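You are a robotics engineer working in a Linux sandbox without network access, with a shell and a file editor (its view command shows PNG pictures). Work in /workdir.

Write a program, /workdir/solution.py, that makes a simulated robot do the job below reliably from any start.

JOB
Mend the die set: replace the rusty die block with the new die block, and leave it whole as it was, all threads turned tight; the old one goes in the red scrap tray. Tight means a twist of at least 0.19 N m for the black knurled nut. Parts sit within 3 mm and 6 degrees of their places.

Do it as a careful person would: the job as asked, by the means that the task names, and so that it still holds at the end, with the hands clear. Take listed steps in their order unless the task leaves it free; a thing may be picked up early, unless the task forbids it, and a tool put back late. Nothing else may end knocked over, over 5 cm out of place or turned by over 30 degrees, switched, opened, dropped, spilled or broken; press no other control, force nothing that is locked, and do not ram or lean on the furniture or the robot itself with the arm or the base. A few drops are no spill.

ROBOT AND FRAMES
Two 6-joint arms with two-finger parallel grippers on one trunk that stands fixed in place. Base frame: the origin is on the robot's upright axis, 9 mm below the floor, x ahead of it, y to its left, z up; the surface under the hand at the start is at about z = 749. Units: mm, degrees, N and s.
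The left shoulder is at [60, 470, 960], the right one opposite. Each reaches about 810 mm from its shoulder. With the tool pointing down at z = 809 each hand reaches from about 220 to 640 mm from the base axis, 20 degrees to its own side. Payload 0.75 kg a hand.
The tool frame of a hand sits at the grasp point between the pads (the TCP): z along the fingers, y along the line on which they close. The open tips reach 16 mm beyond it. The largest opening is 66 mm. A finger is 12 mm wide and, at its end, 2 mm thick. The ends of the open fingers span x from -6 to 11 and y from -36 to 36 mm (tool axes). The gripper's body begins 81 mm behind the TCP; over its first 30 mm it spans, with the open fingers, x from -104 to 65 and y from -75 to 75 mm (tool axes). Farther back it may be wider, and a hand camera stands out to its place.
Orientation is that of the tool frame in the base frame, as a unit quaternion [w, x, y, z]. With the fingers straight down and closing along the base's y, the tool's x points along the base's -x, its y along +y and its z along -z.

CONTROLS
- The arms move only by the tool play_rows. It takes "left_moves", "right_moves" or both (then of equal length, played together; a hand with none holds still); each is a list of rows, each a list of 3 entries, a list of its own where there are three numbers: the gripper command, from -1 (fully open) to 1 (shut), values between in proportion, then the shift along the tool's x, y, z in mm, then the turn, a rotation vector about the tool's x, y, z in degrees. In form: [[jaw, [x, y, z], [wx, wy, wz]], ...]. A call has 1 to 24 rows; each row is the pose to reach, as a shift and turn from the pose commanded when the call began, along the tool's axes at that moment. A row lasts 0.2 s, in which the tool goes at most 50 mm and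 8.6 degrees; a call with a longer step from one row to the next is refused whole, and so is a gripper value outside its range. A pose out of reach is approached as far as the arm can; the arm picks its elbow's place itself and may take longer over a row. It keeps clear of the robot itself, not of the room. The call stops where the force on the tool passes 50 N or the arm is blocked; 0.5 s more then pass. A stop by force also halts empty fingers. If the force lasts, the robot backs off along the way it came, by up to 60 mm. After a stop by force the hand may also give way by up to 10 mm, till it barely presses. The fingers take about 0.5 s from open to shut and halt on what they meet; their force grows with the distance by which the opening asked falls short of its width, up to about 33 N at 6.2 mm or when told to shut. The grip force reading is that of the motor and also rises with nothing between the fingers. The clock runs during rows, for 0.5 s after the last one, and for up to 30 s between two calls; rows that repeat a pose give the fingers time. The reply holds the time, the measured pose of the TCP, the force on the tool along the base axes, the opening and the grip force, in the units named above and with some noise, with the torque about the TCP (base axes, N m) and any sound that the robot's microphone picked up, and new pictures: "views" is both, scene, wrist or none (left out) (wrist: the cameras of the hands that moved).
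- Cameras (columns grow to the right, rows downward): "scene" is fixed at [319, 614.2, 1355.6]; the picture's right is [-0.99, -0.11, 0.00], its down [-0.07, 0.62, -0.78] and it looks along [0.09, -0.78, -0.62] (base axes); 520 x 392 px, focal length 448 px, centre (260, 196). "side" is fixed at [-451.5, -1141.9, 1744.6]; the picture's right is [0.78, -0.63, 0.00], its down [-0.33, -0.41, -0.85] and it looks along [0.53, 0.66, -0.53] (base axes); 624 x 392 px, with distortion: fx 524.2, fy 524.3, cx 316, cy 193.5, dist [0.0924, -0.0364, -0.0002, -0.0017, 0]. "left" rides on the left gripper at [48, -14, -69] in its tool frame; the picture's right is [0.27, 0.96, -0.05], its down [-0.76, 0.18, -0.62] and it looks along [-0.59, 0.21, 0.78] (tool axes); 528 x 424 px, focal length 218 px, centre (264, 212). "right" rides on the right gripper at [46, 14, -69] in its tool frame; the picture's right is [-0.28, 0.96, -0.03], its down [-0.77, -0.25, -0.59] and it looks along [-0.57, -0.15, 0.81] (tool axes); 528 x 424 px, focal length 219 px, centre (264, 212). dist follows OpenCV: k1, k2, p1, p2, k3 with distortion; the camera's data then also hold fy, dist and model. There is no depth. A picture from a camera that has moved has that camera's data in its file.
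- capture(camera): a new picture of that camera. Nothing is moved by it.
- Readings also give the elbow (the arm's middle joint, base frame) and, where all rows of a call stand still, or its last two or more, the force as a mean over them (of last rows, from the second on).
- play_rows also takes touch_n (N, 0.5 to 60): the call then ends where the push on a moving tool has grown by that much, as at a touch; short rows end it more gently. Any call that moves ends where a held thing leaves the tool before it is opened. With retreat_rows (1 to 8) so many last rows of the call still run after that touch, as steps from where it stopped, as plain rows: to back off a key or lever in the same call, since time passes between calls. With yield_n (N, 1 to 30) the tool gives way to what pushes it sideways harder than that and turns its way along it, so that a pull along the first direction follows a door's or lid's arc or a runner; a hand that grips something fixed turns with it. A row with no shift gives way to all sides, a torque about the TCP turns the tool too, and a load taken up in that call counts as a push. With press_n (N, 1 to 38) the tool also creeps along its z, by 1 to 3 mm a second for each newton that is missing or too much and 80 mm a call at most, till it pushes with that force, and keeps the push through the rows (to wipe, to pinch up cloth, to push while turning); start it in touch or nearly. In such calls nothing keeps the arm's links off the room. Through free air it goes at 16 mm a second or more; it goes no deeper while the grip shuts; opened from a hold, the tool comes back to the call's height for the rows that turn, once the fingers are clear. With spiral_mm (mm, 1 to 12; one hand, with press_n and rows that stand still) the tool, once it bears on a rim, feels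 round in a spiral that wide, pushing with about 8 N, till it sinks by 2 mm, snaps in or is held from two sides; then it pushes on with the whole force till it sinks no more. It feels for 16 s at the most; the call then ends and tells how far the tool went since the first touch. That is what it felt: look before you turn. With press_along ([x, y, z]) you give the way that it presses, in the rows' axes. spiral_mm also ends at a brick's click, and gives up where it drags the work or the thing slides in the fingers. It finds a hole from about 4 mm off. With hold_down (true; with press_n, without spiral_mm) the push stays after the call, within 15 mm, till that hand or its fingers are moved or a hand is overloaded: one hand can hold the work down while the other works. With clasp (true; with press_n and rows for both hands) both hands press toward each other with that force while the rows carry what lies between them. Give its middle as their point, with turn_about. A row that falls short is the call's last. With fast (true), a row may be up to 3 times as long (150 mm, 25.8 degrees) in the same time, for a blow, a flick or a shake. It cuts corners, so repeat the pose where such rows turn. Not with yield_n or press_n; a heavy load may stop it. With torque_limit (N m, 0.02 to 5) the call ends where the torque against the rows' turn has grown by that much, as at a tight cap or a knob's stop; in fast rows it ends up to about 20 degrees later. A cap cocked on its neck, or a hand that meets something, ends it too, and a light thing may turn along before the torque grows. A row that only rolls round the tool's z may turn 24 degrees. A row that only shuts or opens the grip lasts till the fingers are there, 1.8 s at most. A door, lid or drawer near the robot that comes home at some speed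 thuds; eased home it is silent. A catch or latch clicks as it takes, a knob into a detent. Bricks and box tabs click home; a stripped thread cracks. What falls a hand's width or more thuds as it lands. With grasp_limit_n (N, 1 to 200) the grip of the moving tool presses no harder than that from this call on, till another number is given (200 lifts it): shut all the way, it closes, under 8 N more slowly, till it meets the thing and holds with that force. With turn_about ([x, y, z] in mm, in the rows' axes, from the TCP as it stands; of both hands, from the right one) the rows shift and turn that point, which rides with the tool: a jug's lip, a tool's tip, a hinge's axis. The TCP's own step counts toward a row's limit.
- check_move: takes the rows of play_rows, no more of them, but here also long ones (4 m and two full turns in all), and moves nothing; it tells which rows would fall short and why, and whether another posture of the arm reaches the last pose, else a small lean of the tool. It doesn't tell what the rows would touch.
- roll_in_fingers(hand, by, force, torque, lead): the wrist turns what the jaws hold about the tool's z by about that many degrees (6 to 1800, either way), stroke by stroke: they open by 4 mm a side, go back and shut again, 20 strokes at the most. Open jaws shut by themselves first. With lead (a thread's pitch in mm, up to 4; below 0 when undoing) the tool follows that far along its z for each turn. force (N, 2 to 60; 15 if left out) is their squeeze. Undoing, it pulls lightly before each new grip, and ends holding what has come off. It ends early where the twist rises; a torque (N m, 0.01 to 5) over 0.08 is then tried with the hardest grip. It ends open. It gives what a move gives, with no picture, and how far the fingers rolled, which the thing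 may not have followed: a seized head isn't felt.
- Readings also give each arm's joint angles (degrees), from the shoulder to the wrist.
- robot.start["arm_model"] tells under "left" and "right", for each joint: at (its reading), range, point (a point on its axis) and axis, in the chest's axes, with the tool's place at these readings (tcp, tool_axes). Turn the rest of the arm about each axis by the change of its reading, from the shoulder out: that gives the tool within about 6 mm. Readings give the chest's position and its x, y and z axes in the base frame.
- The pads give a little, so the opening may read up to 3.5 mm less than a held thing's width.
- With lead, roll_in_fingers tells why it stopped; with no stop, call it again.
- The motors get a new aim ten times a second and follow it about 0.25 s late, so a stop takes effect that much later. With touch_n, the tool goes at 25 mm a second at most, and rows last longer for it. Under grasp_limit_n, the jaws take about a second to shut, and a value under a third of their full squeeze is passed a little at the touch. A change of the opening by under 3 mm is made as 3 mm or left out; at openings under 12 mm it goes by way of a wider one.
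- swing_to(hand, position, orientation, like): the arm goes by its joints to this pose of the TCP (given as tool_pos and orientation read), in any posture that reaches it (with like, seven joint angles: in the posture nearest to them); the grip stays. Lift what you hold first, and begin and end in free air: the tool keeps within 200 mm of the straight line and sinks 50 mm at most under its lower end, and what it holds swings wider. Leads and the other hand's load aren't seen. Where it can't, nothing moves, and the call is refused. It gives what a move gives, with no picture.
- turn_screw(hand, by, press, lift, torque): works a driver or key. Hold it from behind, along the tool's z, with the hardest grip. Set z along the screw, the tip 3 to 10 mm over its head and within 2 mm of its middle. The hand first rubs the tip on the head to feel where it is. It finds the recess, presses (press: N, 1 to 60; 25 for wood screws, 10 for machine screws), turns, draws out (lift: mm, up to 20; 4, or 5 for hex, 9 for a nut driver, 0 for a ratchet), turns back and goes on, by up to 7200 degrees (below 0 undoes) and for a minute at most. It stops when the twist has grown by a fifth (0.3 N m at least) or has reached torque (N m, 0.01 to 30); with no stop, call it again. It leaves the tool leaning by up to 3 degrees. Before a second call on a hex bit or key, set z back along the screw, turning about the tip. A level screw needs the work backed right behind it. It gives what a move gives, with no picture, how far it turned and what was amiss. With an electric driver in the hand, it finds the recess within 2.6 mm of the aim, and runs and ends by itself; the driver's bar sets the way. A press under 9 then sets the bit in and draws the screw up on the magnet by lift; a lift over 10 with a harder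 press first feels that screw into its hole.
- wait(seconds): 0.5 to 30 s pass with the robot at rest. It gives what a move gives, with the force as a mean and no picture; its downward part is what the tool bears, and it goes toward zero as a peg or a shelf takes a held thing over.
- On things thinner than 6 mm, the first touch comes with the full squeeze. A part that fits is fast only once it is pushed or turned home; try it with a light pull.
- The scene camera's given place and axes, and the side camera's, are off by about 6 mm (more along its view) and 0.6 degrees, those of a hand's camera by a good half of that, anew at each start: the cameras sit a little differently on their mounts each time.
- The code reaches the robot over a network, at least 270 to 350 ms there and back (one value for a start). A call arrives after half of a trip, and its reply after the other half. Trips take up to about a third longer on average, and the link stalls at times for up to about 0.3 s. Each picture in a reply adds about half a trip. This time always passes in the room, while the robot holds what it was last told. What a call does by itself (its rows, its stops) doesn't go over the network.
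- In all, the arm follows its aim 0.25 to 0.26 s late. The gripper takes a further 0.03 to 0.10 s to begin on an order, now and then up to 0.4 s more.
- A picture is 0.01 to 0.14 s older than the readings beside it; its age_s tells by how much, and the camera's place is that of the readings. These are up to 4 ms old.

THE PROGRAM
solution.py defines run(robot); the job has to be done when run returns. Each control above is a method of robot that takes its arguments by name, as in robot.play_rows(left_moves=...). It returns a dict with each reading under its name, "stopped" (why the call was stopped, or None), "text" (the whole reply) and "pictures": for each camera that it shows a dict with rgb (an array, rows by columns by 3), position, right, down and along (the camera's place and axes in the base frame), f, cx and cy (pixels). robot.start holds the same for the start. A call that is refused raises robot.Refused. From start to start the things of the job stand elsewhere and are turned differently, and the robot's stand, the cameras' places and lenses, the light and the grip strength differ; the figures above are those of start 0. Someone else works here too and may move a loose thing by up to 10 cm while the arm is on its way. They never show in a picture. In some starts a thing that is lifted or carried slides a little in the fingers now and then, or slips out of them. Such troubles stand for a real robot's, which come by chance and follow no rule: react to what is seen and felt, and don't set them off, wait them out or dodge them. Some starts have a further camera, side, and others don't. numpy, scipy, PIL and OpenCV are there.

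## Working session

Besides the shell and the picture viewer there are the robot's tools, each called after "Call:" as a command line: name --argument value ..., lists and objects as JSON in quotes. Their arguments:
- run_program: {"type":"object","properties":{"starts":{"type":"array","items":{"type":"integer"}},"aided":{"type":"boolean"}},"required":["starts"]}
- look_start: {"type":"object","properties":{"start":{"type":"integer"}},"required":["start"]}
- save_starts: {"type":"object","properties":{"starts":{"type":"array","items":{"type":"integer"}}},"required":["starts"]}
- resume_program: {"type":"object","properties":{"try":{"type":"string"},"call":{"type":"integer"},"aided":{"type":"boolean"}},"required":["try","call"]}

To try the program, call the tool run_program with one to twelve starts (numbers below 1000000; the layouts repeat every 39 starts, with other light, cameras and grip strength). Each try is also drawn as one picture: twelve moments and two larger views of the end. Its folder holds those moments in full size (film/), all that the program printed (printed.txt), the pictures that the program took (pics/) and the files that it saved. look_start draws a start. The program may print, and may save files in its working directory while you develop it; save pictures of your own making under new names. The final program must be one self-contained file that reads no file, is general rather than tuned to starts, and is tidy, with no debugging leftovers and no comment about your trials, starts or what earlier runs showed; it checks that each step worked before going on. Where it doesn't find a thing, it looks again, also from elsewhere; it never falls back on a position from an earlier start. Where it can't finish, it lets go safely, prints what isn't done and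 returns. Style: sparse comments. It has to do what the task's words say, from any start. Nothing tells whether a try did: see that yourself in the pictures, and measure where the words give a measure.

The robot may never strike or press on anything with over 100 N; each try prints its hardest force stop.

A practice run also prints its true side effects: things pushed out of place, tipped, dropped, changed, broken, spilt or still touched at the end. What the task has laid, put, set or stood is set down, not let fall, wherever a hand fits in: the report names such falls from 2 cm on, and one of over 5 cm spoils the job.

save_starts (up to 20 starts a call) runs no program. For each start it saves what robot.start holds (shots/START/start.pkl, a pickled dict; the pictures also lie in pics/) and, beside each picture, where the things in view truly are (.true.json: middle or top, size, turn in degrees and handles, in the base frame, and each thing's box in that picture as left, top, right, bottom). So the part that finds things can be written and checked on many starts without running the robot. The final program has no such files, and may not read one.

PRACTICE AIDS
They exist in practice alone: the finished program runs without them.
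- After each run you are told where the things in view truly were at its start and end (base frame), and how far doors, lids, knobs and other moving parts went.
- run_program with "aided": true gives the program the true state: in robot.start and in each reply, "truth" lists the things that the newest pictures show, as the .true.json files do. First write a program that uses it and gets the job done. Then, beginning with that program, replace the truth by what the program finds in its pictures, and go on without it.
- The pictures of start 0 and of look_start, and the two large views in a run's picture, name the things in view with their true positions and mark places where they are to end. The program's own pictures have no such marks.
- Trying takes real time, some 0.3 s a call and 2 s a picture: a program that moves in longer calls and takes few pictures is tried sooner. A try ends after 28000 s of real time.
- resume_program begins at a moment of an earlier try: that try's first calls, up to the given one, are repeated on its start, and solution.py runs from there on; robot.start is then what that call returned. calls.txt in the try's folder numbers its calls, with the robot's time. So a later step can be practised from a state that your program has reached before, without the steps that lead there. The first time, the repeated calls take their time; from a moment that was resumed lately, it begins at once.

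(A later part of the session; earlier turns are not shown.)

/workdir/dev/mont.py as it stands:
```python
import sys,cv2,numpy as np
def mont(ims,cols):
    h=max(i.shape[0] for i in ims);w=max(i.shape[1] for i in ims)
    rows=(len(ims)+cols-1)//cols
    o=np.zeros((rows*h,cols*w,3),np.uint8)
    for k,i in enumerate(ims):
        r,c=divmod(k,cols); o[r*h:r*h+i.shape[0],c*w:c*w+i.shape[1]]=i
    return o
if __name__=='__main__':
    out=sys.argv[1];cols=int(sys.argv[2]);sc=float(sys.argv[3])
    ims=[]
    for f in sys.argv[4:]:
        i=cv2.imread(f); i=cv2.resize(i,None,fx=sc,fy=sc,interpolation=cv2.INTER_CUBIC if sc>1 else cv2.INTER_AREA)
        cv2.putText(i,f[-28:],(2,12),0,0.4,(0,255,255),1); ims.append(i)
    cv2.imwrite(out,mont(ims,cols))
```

```bash
cd /workdir && for f in runs/048*/log.txt; do echo -n "${f:14:3} "; awk '/snug/{printf " |%s:",$2} /^  tight/{printf " %s",$2} /^SITS nut/{printf " ##"} /^LOW/{printf " LOW"}' $f; echo; done; sed -n '/def lies_in_tray/,/def put_set_back/p' solution.py
```

```text
592  |1220.0: 0.22 0.17 0.22 0.32 0.29 0.27 0.32 ## |300.0: 0.1 0.08 -0.06 |1200.0: 0.13 0.19 0.17 0.32 |1220.0: 0.39 0.39 ##
629  |1280.0: 0.13 0.24 0.23 0.28 0.11 0.29 0.48 |1300.0: 0.26 0.23 0.1 0.41 ## |1280.0: 0.22 0.29 0.42 0.41 ##
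632  |1760.0: 0.16 0.2 0.33 0.38 0.28 0.17 0.38 ## |1760.0: 0.2 0.26 0.32 0.36 0.19 0.32 0.4 ##
634  |1580.0: 0.24 0.33 0.46 0.34 0.24 0.2 0.14 |1600.0: 0.34 ## |1600.0: 0.19 0.24 0.32 0.33 0.16 0.25 0.35 |1620.0: 0.19 0.09 0.29 ##
635  |1660.0: 0.15 0.3 0.51 0.46 ## |1640.0: 0.23 0.37 0.36 0.4 ##
636  |1220.0: 0.21 0.34 0.39 0.53 ## |1200.0: 0.17 0.27 0.33 0.47 0.56 ##
637  |1580.0: 0.22 0.31 0.37 0.42 ## |1540.0: 0.1 0.15 0.22 0.27 0.38 0.47 ##
638  LOW |1680.0: 0.2 0.3 0.36 0.39 0.39 ## |1700.0: 0.1 0.19 0.41 0.47 ##
639  |1540.0: 0.18 0.22 0.29 0.23 0.27 0.36 0.32 |1560.0: 0.26 0.33 ## |1560.0: 0.18 0.29 0.35 0.45 0.49 ##
641  |1560.0: 0.32 0.28 0.38 0.4 ## |1540.0: 0.35 0.28 0.21 0.24 0.26 0.4 0.43 ##
642  |1560.0: 0.11 0.0 |1880.0: 0.33 0.42 0.48 ## |1880.0: 0.19 0.3 0.36 0.48 ##
643  |1420.0: 0.17 0.19 0.29 0.34 0.21 0.34 0.5 ## |1420.0: 0.19 0.27 0.45 0.48 ##
    def lies_in_tray(self):
        """Whether the old block shows within the tray, against whose red its edges have another tone."""
        world, old, tray = self.world, self.old, self.tray
        self.face(world.pose(tray)[:3, 3], rot_z(self.across(world.pose(tray))) @ DOWN, 150)
        self.track(tray)
        view, usual = self.views[-1], old.outlines
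        old.outlines = make_block(old.name, BROWNS, RUST_ON_RED, True).outlines
        found = world.find(view, old, world.candidates(view, old, world.pose(tray)[:2, 3], 60, TRAY_FLOOR), 0.4)
        old.outlines = usual
        ends = apply(inv(world.pose(tray)), world.point(old, [[-118, 0, 0], [118, 0, 0]]))
        return found and (abs(ends) < world.scale * np.array([146, 58, 18])).all()

    def make_room(self, bar):
        """Slide the die set away from a bar that lies too close beside it for the fingers."""
        sole = self.world.pose(self.sole)
        along, beside, _ = apply(inv(sole), self.world.pose(bar)[:3, 3])
        if abs(along) < 150 and abs(beside) < 70:
            self.slide_set(as_place(sole @ frame([0, beside - np.copysign(85, beside), 0])), 1)

    def carry_to_tray(self):
        world, old, tray = self.world, self.old, self.tray
        self.make_room(old)
        self.use(self.left)
        ends = [world.pose(tray) @ frame(R=rot_z(turn)) for turn in (0, 180)]
        room = self.table.distances([(as_place(world.pose(self.sole)), SOLE_ROOM)])

        def nearer():
            return self.on_table(self.table.take_off(as_place(world.pose(old))[None], room)[0][0])

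        def grasp():
            return world.pose(old) @ self.bar_grasp(3, ends, [nearer()], [world.pose(old)], heavy=True)[1]

        self.take(old, grasp, 44)
        if norm(difference(nearer(), world.pose(old))[:2]) > 5:
            self.drag(old, nearer())
        self.lift(old, 30)
        for _ in range(3):
            self.travel(self.resting(as_place(world.pose(tray)), 70), 130)
            if self.track(tray):
                break
        self.set_down(as_place(world.pose(tray)), 40, TRAY_FLOOR * world.scale)

    def scrap_old_block(self):
        self.use(self.left)
        self.search(self.tray)
        self.persist(self.old, self.carry_to_tray, self.lies_in_tray)

    def put_set_back(self):
```

Call:
run_program --starts '[644,645,646,647,648,649,650,651,652,654,655,656]'

```text
start 644: the program ran to its end; ended at 1020 s after 604 calls; force stops 0; side effects: none; picture: runs/049_start644/film.png
truly, at the start (base frame, mm): die set sole middle [280.0, -21.0, 771.0], turned -94.0 degrees; new die block middle [503.0, -225.0, 751.0], turned -79.0 degrees; blue retainer middle [280.0, -21.0, 789.0], turned -94.0 degrees; black knurled nut middle [284.0, 31.0, 801.0], turned 147.0 degrees; black knurled nut middle [277.0, -73.0, 800.0], turned -94.0 degrees; rusty die block middle [280.0, -21.0, 761.0], turned -94.0 degrees; red scrap tray top [417.0, 275.0, 748.0], turned -82.0 degrees; red scrap tray middle [417.0, 275.0, 761.0], turned -82.0 degrees; die set leaflet middle [655.0, -43.0, 877.0], turned -91.0 degrees; spares board middle [411.0, -389.0, 754.0], turned -146.0 degrees
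truly, at the end (base frame, mm): die set sole middle [272.0, -26.0, 771.0], turned -91.0 degrees; new die block middle [272.0, -25.0, 761.0], turned -91.0 degrees; blue retainer middle [272.0, -25.0, 789.0], turned -91.0 degrees; black knurled nut middle [273.0, 26.0, 800.0], turned 101.0 degrees; black knurled nut middle [271.0, -77.0, 800.0], turned -102.0 degrees; rusty die block middle [418.0, 273.0, 755.0], turned -172.0 degrees; red scrap tray top [417.0, 275.0, 748.0], turned -82.0 degrees; spares board middle [411.0, -389.0, 754.0], turned -146.0 degrees; red scrap tray middle [417.0, 275.0, 761.0], turned -82.0 degrees
The die set is mended, and the rusty die block is in the scrap tray.

start 645: the program ran to its end; ended at 1041 s after 613 calls; force stops 0; side effects: none; picture: runs/049_start645/film.png
truly, at the start (base frame, mm): die set sole middle [463.0, 32.0, 768.0], turned -136.0 degrees; new die block middle [512.0, -293.0, 761.0], turned -157.0 degrees; punch pin middle [535.0, 101.0, 766.0], turned -136.0 degrees; punch pin middle [463.0, 32.0, 766.0], turned -136.0 degrees; punch pin middle [391.0, -37.0, 766.0], turned -136.0 degrees; blue retainer middle [463.0, 32.0, 784.0], turned -136.0 degrees; black knurled nut middle [499.0, 66.0, 796.0], turned -69.0 degrees; black knurled nut middle [427.0, -3.0, 795.0], turned -56.0 degrees; rusty die block middle [463.0, 32.0, 758.0], turned -136.0 degrees; red scrap tray top [476.0, 339.0, 745.0], turned -84.0 degrees; red scrap tray middle [476.0, 339.0, 758.0], turned -84.0 degrees; spares board middle [527.0, -312.0, 751.0], turned -80.0 degrees; die set leaflet middle [750.0, 31.0, 874.0], turned -81.0 degrees
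truly, at the end (base frame, mm): die set sole middle [466.0, 31.0, 768.0], turned -138.0 degrees; new die block middle [465.0, 31.0, 758.0], turned -138.0 degrees; punch pin middle [540.0, 98.0, 766.0], turned -158.0 degrees; punch pin middle [465.0, 31.0, 766.0], turned -167.0 degrees; blue retainer middle [465.0, 31.0, 784.0], turned -138.0 degrees; black knurled nut middle [502.0, 64.0, 795.0], turned -46.0 degrees; black knurled nut middle [429.0, -3.0, 795.0], turned -74.0 degrees; rusty die block middle [478.0, 336.0, 752.0], turned -174.0 degrees; red scrap tray top [476.0, 338.0, 745.0], turned -84.0 degrees; red scrap tray middle [476.0, 338.0, 758.0], turned -84.0 degrees; spares board middle [527.0, -312.0, 751.0], turned -80.0 degrees
the new die block slipped out of the fingers
The die set is mended, and the rusty die block is in the scrap tray.

start 646: the program ran to its end; ended at 1040 s after 654 calls; force stops 0; side effects: none; picture: runs/049_start646/film.png
truly, at the start (base frame, mm): die set sole middle [423.0, -131.0, 774.0], turned -47.0 degrees; new die block middle [481.0, -405.0, 764.0], turned 115.0 degrees; blue retainer middle [423.0, -131.0, 791.0], turned -47.0 degrees; black knurled nut middle [389.0, -93.0, 804.0], turned 152.0 degrees; black knurled nut middle [458.0, -168.0, 803.0], turned -31.0 degrees; rusty die block middle [423.0, -131.0, 764.0], turned -47.0 degrees; red scrap tray top [486.0, 242.0, 751.0], turned -117.0 degrees; red scrap tray middle [486.0, 242.0, 764.0], turned -117.0 degrees; spares board middle [372.0, -450.0, 757.0], turned -95.0 degrees
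truly, at the end (base frame, mm): die set sole middle [425.0, -131.0, 774.0], turned -46.0 degrees; new die block middle [425.0, -131.0, 764.0], turned -46.0 degrees; punch pin middle [355.0, -58.0, 772.0], turned -29.0 degrees; punch pin middle [425.0, -131.0, 772.0], turned -22.0 degrees; punch pin middle [496.0, -204.0, 772.0], turned -93.0 degrees; blue retainer middle [426.0, -131.0, 791.0], turned -46.0 degrees; black knurled nut middle [390.0, -94.0, 802.0], turned 40.0 degrees; black knurled nut middle [461.0, -168.0, 802.0], turned 132.0 degrees; rusty die block middle [487.0, 240.0, 758.0], turned -27.0 degrees; red scrap tray top [486.0, 242.0, 751.0], turned -117.0 degrees; spares board middle [372.0, -450.0, 757.0], turned -95.0 degrees; red scrap tray middle [486.0, 242.0, 764.0], turned -117.0 degrees
the rusty die block slipped out of the fingers
The die set is mended, and the rusty die block is in the scrap tray.

start 647: the program ran to its end; ended at 1201 s after 733 calls; force stops 0; side effects: none; picture: runs/049_start647/film.png
truly, at the start (base frame, mm): die set sole middle [380.0, 5.0, 768.0], turned -85.0 degrees; new die block middle [510.0, -183.0, 760.0], turned -112.0 degrees; punch pin middle [371.0, 108.0, 766.0], turned -85.0 degrees; punch pin middle [380.0, 5.0, 766.0], turned -85.0 degrees; punch pin middle [390.0, -97.0, 766.0], turned -85.0 degrees; blue retainer middle [380.0, 5.0, 786.0], turned -85.0 degrees; black knurled nut middle [375.0, 56.0, 797.0], turned -85.0 degrees; black knurled nut middle [385.0, -46.0, 799.0], turned -126.0 degrees; rusty die block middle [380.0, 5.0, 758.0], turned -85.0 degrees; red scrap tray top [552.0, 372.0, 746.0], turned -96.0 degrees; red scrap tray middle [552.0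, 372.0, 758.0], turned -96.0 degrees; spares board middle [468.0, -301.0, 752.0], turned -61.0 degrees
truly, at the end (base frame, mm): die set sole middle [379.0, 7.0, 768.0], turned -83.0 degrees; new die block middle [380.0, 7.0, 758.0], turned -83.0 degrees; punch pin middle [367.0, 109.0, 766.0], turned -40.0 degrees; punch pin middle [380.0, 7.0, 766.0], turned -93.0 degrees; punch pin middle [392.0, -95.0, 766.0], turned -105.0 degrees; blue retainer middle [380.0, 7.0, 786.0], turned -83.0 degrees; black knurled nut middle [373.0, 58.0, 797.0], turned 92.0 degrees; black knurled nut middle [386.0, -44.0, 797.0], turned -170.0 degrees; rusty die block middle [557.0, 368.0, 753.0], turned -6.0 degrees; red scrap tray top [552.0, 372.0, 746.0], turned -96.0 degrees; spares board middle [467.0, -301.0, 752.0], turned -61.0 degrees; red scrap tray middle [552.0, 372.0, 758.0], turned -96.0 degrees
The die set is mended, and the rusty die block is in the scrap tray.

start 648: the program ran to its end; ended at 1042 s after 626 calls; force stops 0; side effects: none; picture: runs/049_start648/film.png
truly, at the start (base frame, mm): die set sole middle [425.0, -33.0, 759.0], turned -108.0 degrees; new die block middle [526.0, -357.0, 752.0], turned 6.0 degrees; punch pin middle [458.0, 65.0, 757.0], turned -108.0 degrees; blue retainer middle [425.0, -33.0, 777.0], turned -108.0 degrees; black knurled nut middle [442.0, 16.0, 789.0], turned -113.0 degrees; black knurled nut middle [409.0, -82.0, 789.0], turned 178.0 degrees; rusty die block middle [425.0, -33.0, 749.0], turned -108.0 degrees; red scrap tray top [536.0, 248.0, 736.0], turned -68.0 degrees; red scrap tray middle [536.0, 248.0, 749.0], turned -68.0 degrees
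truly, at the end (base frame, mm): die set sole middle [414.0, -30.0, 759.0], turned -106.0 degrees; new die block middle [413.0, -30.0, 749.0], turned -106.0 degrees; punch pin middle [441.0, 69.0, 757.0], turned -87.0 degrees; punch pin middle [386.0, -130.0, 757.0], turned -66.0 degrees; blue retainer middle [414.0, -30.0, 777.0], turned -106.0 degrees; black knurled nut middle [428.0, 19.0, 788.0], turned 120.0 degrees; black knurled nut middle [400.0, -80.0, 788.0], turned 36.0 degrees; rusty die block middle [539.0, 247.0, 744.0], turned 22.0 degrees; red scrap tray top [537.0, 248.0, 736.0], turned -68.0 degrees; spares board middle [521.0, -389.0, 743.0], turned -97.0 degrees; red scrap tray middle [537.0, 248.0, 749.0], turned -68.0 degrees
The die set is mended, and the rusty die block is in the scrap tray.

start 649: the program ran to its end; ended at 1183 s after 695 calls; force stops 0; side effects: none; picture: runs/049_start649/film.png
truly, at the start (base frame, mm): die set sole middle [443.0, -140.0, 769.0], turned -129.0 degrees; new die block middle [373.0, -425.0, 762.0], turned 142.0 degrees; punch pin middle [507.0, -62.0, 767.0], turned -129.0 degrees; punch pin middle [443.0, -140.0, 767.0], turned -129.0 degrees; punch pin middle [380.0, -217.0, 767.0], turned -129.0 degrees; blue retainer middle [443.0, -140.0, 786.0], turned -129.0 degrees; black knurled nut middle [475.0, -101.0, 797.0], turned -38.0 degrees; black knurled nut middle [412.0, -178.0, 798.0], turned -11.0 degrees; rusty die block middle [443.0, -140.0, 760.0], turned -129.0 degrees; red scrap tray top [477.0, 203.0, 747.0], turned -66.0 degrees; red scrap tray middle [477.0, 203.0, 760.0], turned -66.0 degrees; die set leaflet middle [668.0, -195.0, 876.0], turned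 -93.0 degrees; spares board middle [341.0, -450.0, 753.0], turned -114.0 degrees
truly, at the end (base frame, mm): die set sole middle [445.0, -141.0, 769.0], turned -129.0 degrees; new die block middle [445.0, -141.0, 760.0], turned -129.0 degrees; punch pin middle [508.0, -64.0, 767.0], turned -127.0 degrees; punch pin middle [445.0, -141.0, 767.0], turned -105.0 degrees; punch pin middle [382.0, -219.0, 767.0], turned -116.0 degrees; blue retainer middle [445.0, -141.0, 786.0], turned -129.0 degrees; black knurled nut middle [476.0, -102.0, 797.0], turned -150.0 degrees; black knurled nut middle [413.0, -180.0, 797.0], turned -57.0 degrees; rusty die block middle [476.0, 202.0, 754.0], turned -156.0 degrees; red scrap tray top [477.0, 203.0, 747.0], turned -66.0 degrees; spares board middle [341.0, -450.0, 753.0], turned -114.0 degrees; red scrap tray middle [477.0, 203.0, 760.0], turned -66.0 degrees
The die set is mended, and the rusty die block is in the scrap tray.

start 650: the program ran to its end; ended at 1040 s after 610 calls; force stops 0; side effects: none; picture: runs/049_start650/film.png
truly, at the start (base frame, mm): die set sole middle [433.0, -126.0, 771.0], turned -62.0 degrees; new die block middle [412.0, -334.0, 755.0], turned -170.0 degrees; punch pin middle [482.0, -217.0, 769.0], turned -62.0 degrees; blue retainer middle [433.0, -126.0, 788.0], turned -62.0 degrees; black knurled nut middle [409.0, -81.0, 800.0], turned 100.0 degrees; black knurled nut middle [457.0, -171.0, 801.0], turned 65.0 degrees; rusty die block middle [433.0, -126.0, 761.0], turned -62.0 degrees; red scrap tray top [509.0, 220.0, 748.0], turned -74.0 degrees; spares board middle [454.0, -448.0, 754.0], turned -80.0 degrees; die set leaflet middle [703.0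, -110.0, 877.0], turned -81.0 degrees; red scrap tray middle [509.0, 220.0, 761.0], turned -74.0 degrees
truly, at the end (base frame, mm): die set sole middle [433.0, -126.0, 771.0], turned -63.0 degrees; new die block middle [433.0, -126.0, 761.0], turned -63.0 degrees; punch pin middle [433.0, -126.0, 769.0], turned -158.0 degrees; punch pin middle [479.0, -218.0, 769.0], turned -94.0 degrees; blue retainer middle [433.0, -127.0, 788.0], turned -64.0 degrees; black knurled nut middle [410.0, -80.0, 800.0], turned -46.0 degrees; black knurled nut middle [456.0, -172.0, 800.0], turned -23.0 degrees; rusty die block middle [510.0, 220.0, 755.0], turned 16.0 degrees; red scrap tray top [510.0, 220.0, 748.0], turned -74.0 degrees; spares board middle [454.0, -448.0, 754.0], turned -80.0 degrees; red scrap tray middle [510.0, 220.0, 761.0], turned -74.0 degrees
The die set is mended, and the rusty die block is in the scrap tray.

start 651: the program ran to its end; ended at 621 s after 373 calls; force stops 0; side effects: ds nut1 on the floor; picture: runs/049_start651/film.png
truly, at the start (base frame, mm): die set sole middle [398.0, -84.0, 773.0], turned -108.0 degrees; new die block middle [575.0, -329.0, 763.0], turned 177.0 degrees; punch pin middle [432.0, 22.0, 771.0], turned -108.0 degrees; punch pin middle [398.0, -84.0, 771.0], turned -108.0 degrees; blue retainer middle [398.0, -84.0, 792.0], turned -108.0 degrees; black knurled nut middle [415.0, -31.0, 805.0], turned 150.0 degrees; black knurled nut middle [381.0, -137.0, 806.0], turned 50.0 degrees; rusty die block middle [398.0, -84.0, 762.0], turned -108.0 degrees; red scrap tray top [490.0, 143.0, 749.0], turned -105.0 degrees; red scrap tray middle [490.0, 143.0, 762.0], turned -105.0 degrees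; spares board middle [474.0, -436.0, 755.0], turned -83.0 degrees; die set leaflet middle [765.0, -93.0, 877.0], turned -93.0 degrees
truly, at the end (base frame, mm): die set sole middle [426.0, -150.0, 773.0], turned -108.0 degrees; new die block middle [426.0, -150.0, 762.0], turned -108.0 degrees; punch pin middle [460.0, -44.0, 771.0], turned -104.0 degrees; punch pin middle [426.0, -150.0, 771.0], turned -105.0 degrees; punch pin middle [392.0, -256.0, 771.0], turned -104.0 degrees; blue retainer middle [426.0, -150.0, 792.0], turned -108.0 degrees; black knurled nut middle [256.0, -197.0, 12.0], turned -156.0 degrees; black knurled nut middle [544.0, -257.0, 752.0], turned 8.0 degrees; rusty die block middle [349.0, -57.0, 752.0], turned -91.0 degrees; red scrap tray top [490.0, 143.0, 749.0], turned -105.0 degrees; spares board middle [474.0, -436.0, 755.0], turned -83.0 degrees; red scrap tray middle [490.0, 143.0, 762.0], turned -105.0 degrees
the retainer slipped out of the fingers
Stopped because the nut was not found. Not done: screw the nuts on; put the rusty die block in the scrap tray; slide the die set back.

start 652: the program ran to its end; ended at 1063 s after 627 calls; force stops 0; side effects: none; picture: runs/049_start652/film.png
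truly, at the start (base frame, mm): die set sole middle [452.0, -39.0, 776.0], turned -65.0 degrees; new die block middle [404.0, -340.0, 767.0], turned -116.0 degrees; punch pin middle [406.0, 58.0, 774.0], turned -65.0 degrees; punch pin middle [452.0, -39.0, 774.0], turned -65.0 degrees; punch pin middle [497.0, -137.0, 774.0], turned -65.0 degrees; blue retainer middle [452.0, -39.0, 794.0], turned -65.0 degrees; black knurled nut middle [429.0, 9.0, 806.0], turned -65.0 degrees; black knurled nut middle [474.0, -88.0, 806.0], turned -3.0 degrees; rusty die block middle [452.0, -39.0, 765.0], turned -65.0 degrees; red scrap tray top [412.0, 243.0, 752.0], turned -82.0 degrees; red scrap tray middle [412.0, 243.0, 765.0], turned -82.0 degrees
truly, at the end (base frame, mm): die set sole middle [444.0, -34.0, 776.0], turned -62.0 degrees; new die block middle [444.0, -34.0, 765.0], turned -63.0 degrees; punch pin middle [394.0, 61.0, 774.0], turned -42.0 degrees; punch pin middle [444.0, -34.0, 774.0], turned -43.0 degrees; punch pin middle [493.0, -129.0, 774.0], turned -53.0 degrees; blue retainer middle [444.0, -33.0, 794.0], turned -63.0 degrees; black knurled nut middle [419.0, 14.0, 806.0], turned -135.0 degrees; black knurled nut middle [469.0, -81.0, 806.0], turned -25.0 degrees; rusty die block middle [413.0, 243.0, 760.0], turned -173.0 degrees; red scrap tray top [412.0, 243.0, 752.0], turned -82.0 degrees; spares board middle [505.0, -373.0, 759.0], turned -72.0 degrees; red scrap tray middle [412.0, 243.0, 766.0], turned -82.0 degrees
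The die set is mended, and the rusty die block is in the scrap tray.

start 654: the program ran to its end; ended at 1177 s after 682 calls; force stops 0; side effects: none; picture: runs/049_start654/film.png
truly, at the start (base frame, mm): die set sole middle [442.0, 10.0, 758.0], turned -32.0 degrees; new die block middle [564.0, -308.0, 751.0], turned 65.0 degrees; punch pin middle [356.0, 64.0, 756.0], turned -32.0 degrees; punch pin middle [442.0, 10.0, 756.0], turned -32.0 degrees; punch pin middle [528.0, -44.0, 756.0], turned -32.0 degrees; blue retainer middle [442.0, 10.0, 775.0], turned -32.0 degrees; black knurled nut middle [399.0, 37.0, 786.0], turned -32.0 degrees; black knurled nut middle [485.0, -17.0, 787.0], turned 179.0 degrees; rusty die block middle [442.0, 10.0, 748.0], turned -32.0 degrees; red scrap tray top [436.0, 199.0, 735.0], turned -83.0 degrees; red scrap tray middle [436.0, 199.0, 748.0], turned -83.0 degrees; spares board middle [537.0, -397.0, 741.0], turned -44.0 degrees
truly, at the end (base frame, mm): die set sole middle [437.0, 7.0, 758.0], turned -37.0 degrees; new die block middle [437.0, 7.0, 748.0], turned -37.0 degrees; punch pin middle [518.0, -55.0, 756.0], turned -22.0 degrees; blue retainer middle [437.0, 7.0, 775.0], turned -37.0 degrees; black knurled nut middle [396.0, 38.0, 786.0], turned 158.0 degrees; black knurled nut middle [478.0, -23.0, 786.0], turned 76.0 degrees; rusty die block middle [436.0, 198.0, 742.0], turned 7.0 degrees; red scrap tray top [436.0, 199.0, 735.0], turned -83.0 degrees; spares board middle [537.0, -397.0, 741.0], turned -44.0 degrees; red scrap tray middle [436.0, 199.0, 748.0], turned -83.0 degrees
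The die set is mended, and the rusty die block is in the scrap tray.

start 655: the program ran to its end; ended at 1222 s after 741 calls; force stops 0; side effects: none; picture: runs/049_start655/film.png
truly, at the start (base frame, mm): die set sole middle [474.0, -38.0, 767.0], turned -122.0 degrees; new die block middle [480.0, -307.0, 758.0], turned -168.0 degrees; punch pin middle [417.0, -128.0, 765.0], turned -122.0 degrees; blue retainer middle [474.0, -38.0, 785.0], turned -122.0 degrees; black knurled nut middle [503.0, 7.0, 798.0], turned 86.0 degrees; black knurled nut middle [446.0, -83.0, 797.0], turned -122.0 degrees; rusty die block middle [474.0, -38.0, 757.0], turned -122.0 degrees; red scrap tray top [404.0, 273.0, 744.0], turned -86.0 degrees; red scrap tray middle [404.0, 273.0, 757.0], turned -86.0 degrees; spares board middle [510.0, -331.0, 750.0], turned -105.0 degrees
truly, at the end (base frame, mm): die set sole middle [474.0, -39.0, 767.0], turned -123.0 degrees; new die block middle [474.0, -39.0, 757.0], turned -123.0 degrees; punch pin middle [533.0, 50.0, 765.0], turned -135.0 degrees; punch pin middle [474.0, -39.0, 765.0], turned -153.0 degrees; punch pin middle [417.0, -128.0, 765.0], turned -91.0 degrees; blue retainer middle [474.0, -39.0, 785.0], turned -124.0 degrees; black knurled nut middle [503.0, 6.0, 797.0], turned 23.0 degrees; black knurled nut middle [445.0, -83.0, 797.0], turned 62.0 degrees; rusty die block middle [405.0, 273.0, 751.0], turned -176.0 degrees; red scrap tray top [404.0, 273.0, 744.0], turned -86.0 degrees; red scrap tray middle [404.0, 273.0, 757.0], turned -86.0 degrees; spares board middle [510.0, -332.0, 750.0], turned -105.0 degrees
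the rusty die block slipped out of the fingers
The die set is mended, and the rusty die block is in the scrap tray.

start 656: the program ran to its end; ended at 1218 s after 724 calls; force stops 0; side effects: none; picture: runs/049_start656/film.png
truly, at the start (base frame, mm): die set sole middle [456.0, -200.0, 770.0], turned -136.0 degrees; new die block middle [330.0, -460.0, 762.0], turned 164.0 degrees; punch pin middle [456.0, -200.0, 768.0], turned -136.0 degrees; blue retainer middle [456.0, -200.0, 788.0], turned -136.0 degrees; black knurled nut middle [495.0, -163.0, 800.0], turned -136.0 degrees; black knurled nut middle [418.0, -238.0, 800.0], turned -136.0 degrees; rusty die block middle [456.0, -200.0, 759.0], turned -136.0 degrees; red scrap tray top [582.0, 158.0, 746.0], turned -53.0 degrees; red scrap tray middle [582.0, 158.0, 759.0], turned -53.0 degrees; die set leaflet middle [712.0, -237.0, 875.0], turned -95.0 degrees; spares board middle [369.0, -542.0, 753.0], turned -100.0 degrees
truly, at the end (base frame, mm): die set sole middle [458.0, -204.0, 770.0], turned -135.0 degrees; new die block middle [458.0, -204.0, 759.0], turned -135.0 degrees; blue retainer middle [458.0, -204.0, 788.0], turned -134.0 degrees; black knurled nut middle [496.0, -166.0, 800.0], turned -95.0 degrees; black knurled nut middle [420.0, -242.0, 800.0], turned -106.0 degrees; rusty die block middle [583.0, 156.0, 754.0], turned 37.0 degrees; red scrap tray top [582.0, 158.0, 746.0], turned -53.0 degrees; spares board middle [369.0, -542.0, 753.0], turned -100.0 degrees
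The die set is mended, and the rusty die block is in the scrap tray.
```

```bash
cd /workdir && cp solution.py dev/built_049.txt && ls runs/049_start651 runs/049_start651/film && cat runs/049_start651/printed.txt && ls runs/049_start651/pics | wc -l && wc -l runs/049_start651/calls.txt
```

```text
runs/049_start651:
calls.txt
film
film.png
pics
printed.txt
solution.py

runs/049_start651/film:
00_0s.png
01_34s.png
02_59s.png
03_93s.png
04_124s.png
05_158s.png
06_200s.png
07_254s.png
08_315s.png
09_410s.png
10_507s.png
11_621s.png
the retainer slipped out of the fingers
Stopped because the nut was not found. Not done: screw the nuts on; put the rusty die block in the scrap tray; slide the die set back.
132
373 runs/049_start651/calls.txt
```

View /workdir/runs/049_start651/film.png

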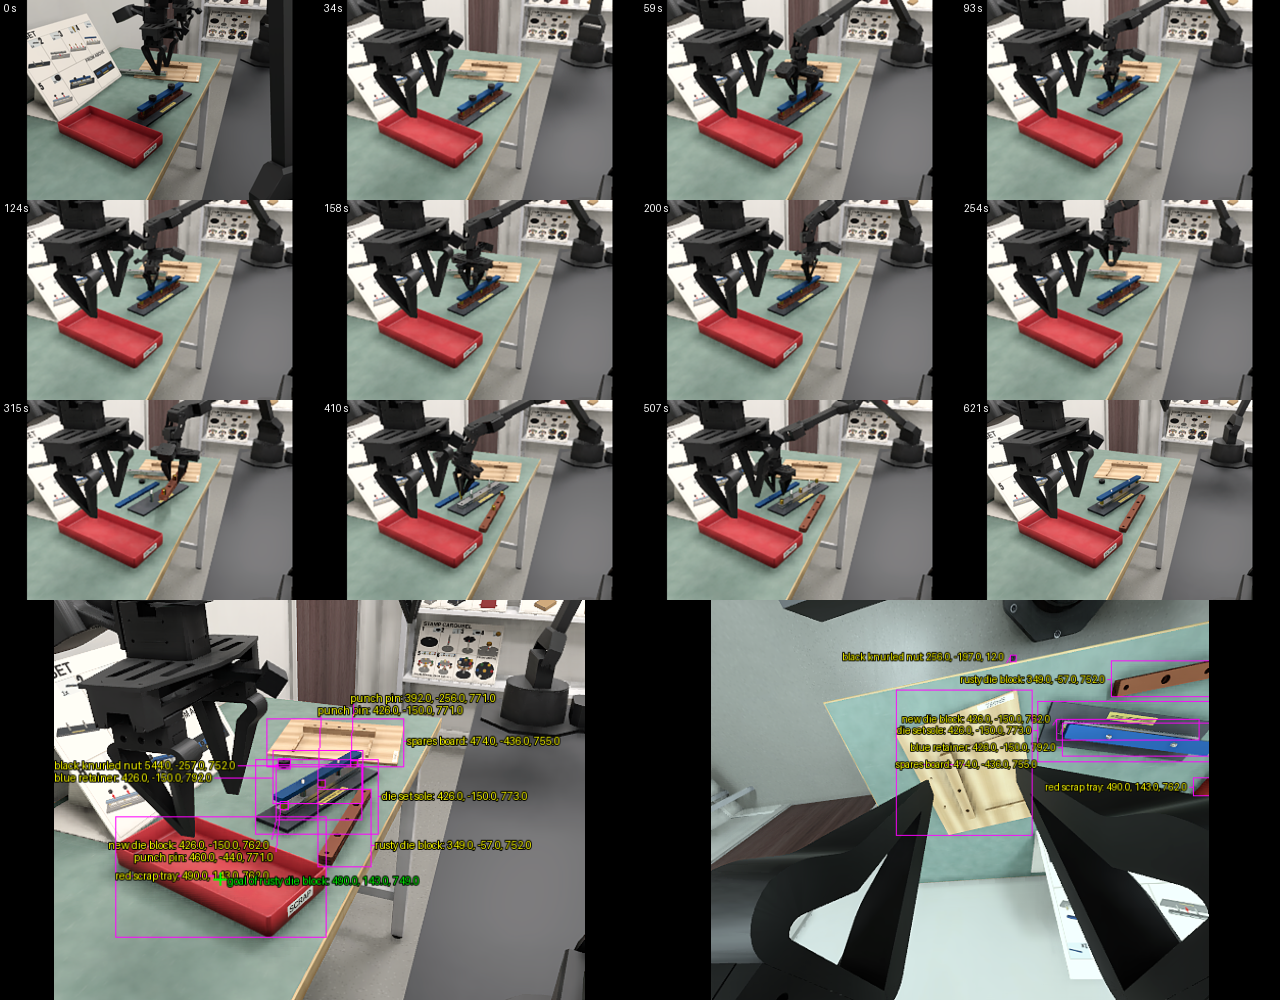

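```bash
cd /workdir && python dev/mont.py /tmp/m.png 2 1.0 runs/049_start651/film/0[5-9]*.png runs/049_start651/film/10*.png && ls runs/049_start651/pics | grep png | tr '\n' ' ' && cut -c1-110 runs/049_start651/calls.txt | awk '{print}' | head -20
```

```text
000_left.png 000_right.png 000_scene.png 000_side.png 003_right.png 006_right.png 009_right.png 012_right.png 015_right.png 017_right.png 020_right.png 024_right.png 042_right.png 044_right.png 048_right.png 063_right.png 074_right.png 084_right.png 096_right.png 121_right.png 132_right.png 142_right.png 151_right.png 171_right.png 181_right.png 193_right.png 198_right.png 210_right.png 215_right.png 219_right.png 234_right.png 236_right.png 245_right.png 257_right.png 261_right.png 269_right.png 271_right.png 280_right.png 284_right.png 294_right.png 296_right.png 308_right.png 312_right.png 319_right.png 321_right.png 333_right.png 337_right.png 354_right.png 357_right.png 359_right.png 362_right.png 364_right.png 367_right.png 375_right.png 377_right.png 388_right.png 392_right.png 395_right.png 397_right.png 399_right.png 403_right.png 406_right.png 408_right.png 410_right.png 412_right.png 414_right.png 1 2.4 s play_rows
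2 4.2 s play_rows
3 4.6 s capture
4 14.4 s play_rows
5 14.8 s capture
6 23.1 s play_rows
7 23.4 s capture
8 28.4 s play_rows
9 28.7 s capture
10 33.6 s play_rows
11 34.0 s capture
12 36.0 s play_rows
13 36.4 s capture
14 42.0 s play_rows
15 42.3 s capture
16 48.8 s play_rows
17 50.0 s play_rows
18 50.4 s capture
19 52.7 s play_rows
20 53.9 s play_rows
```

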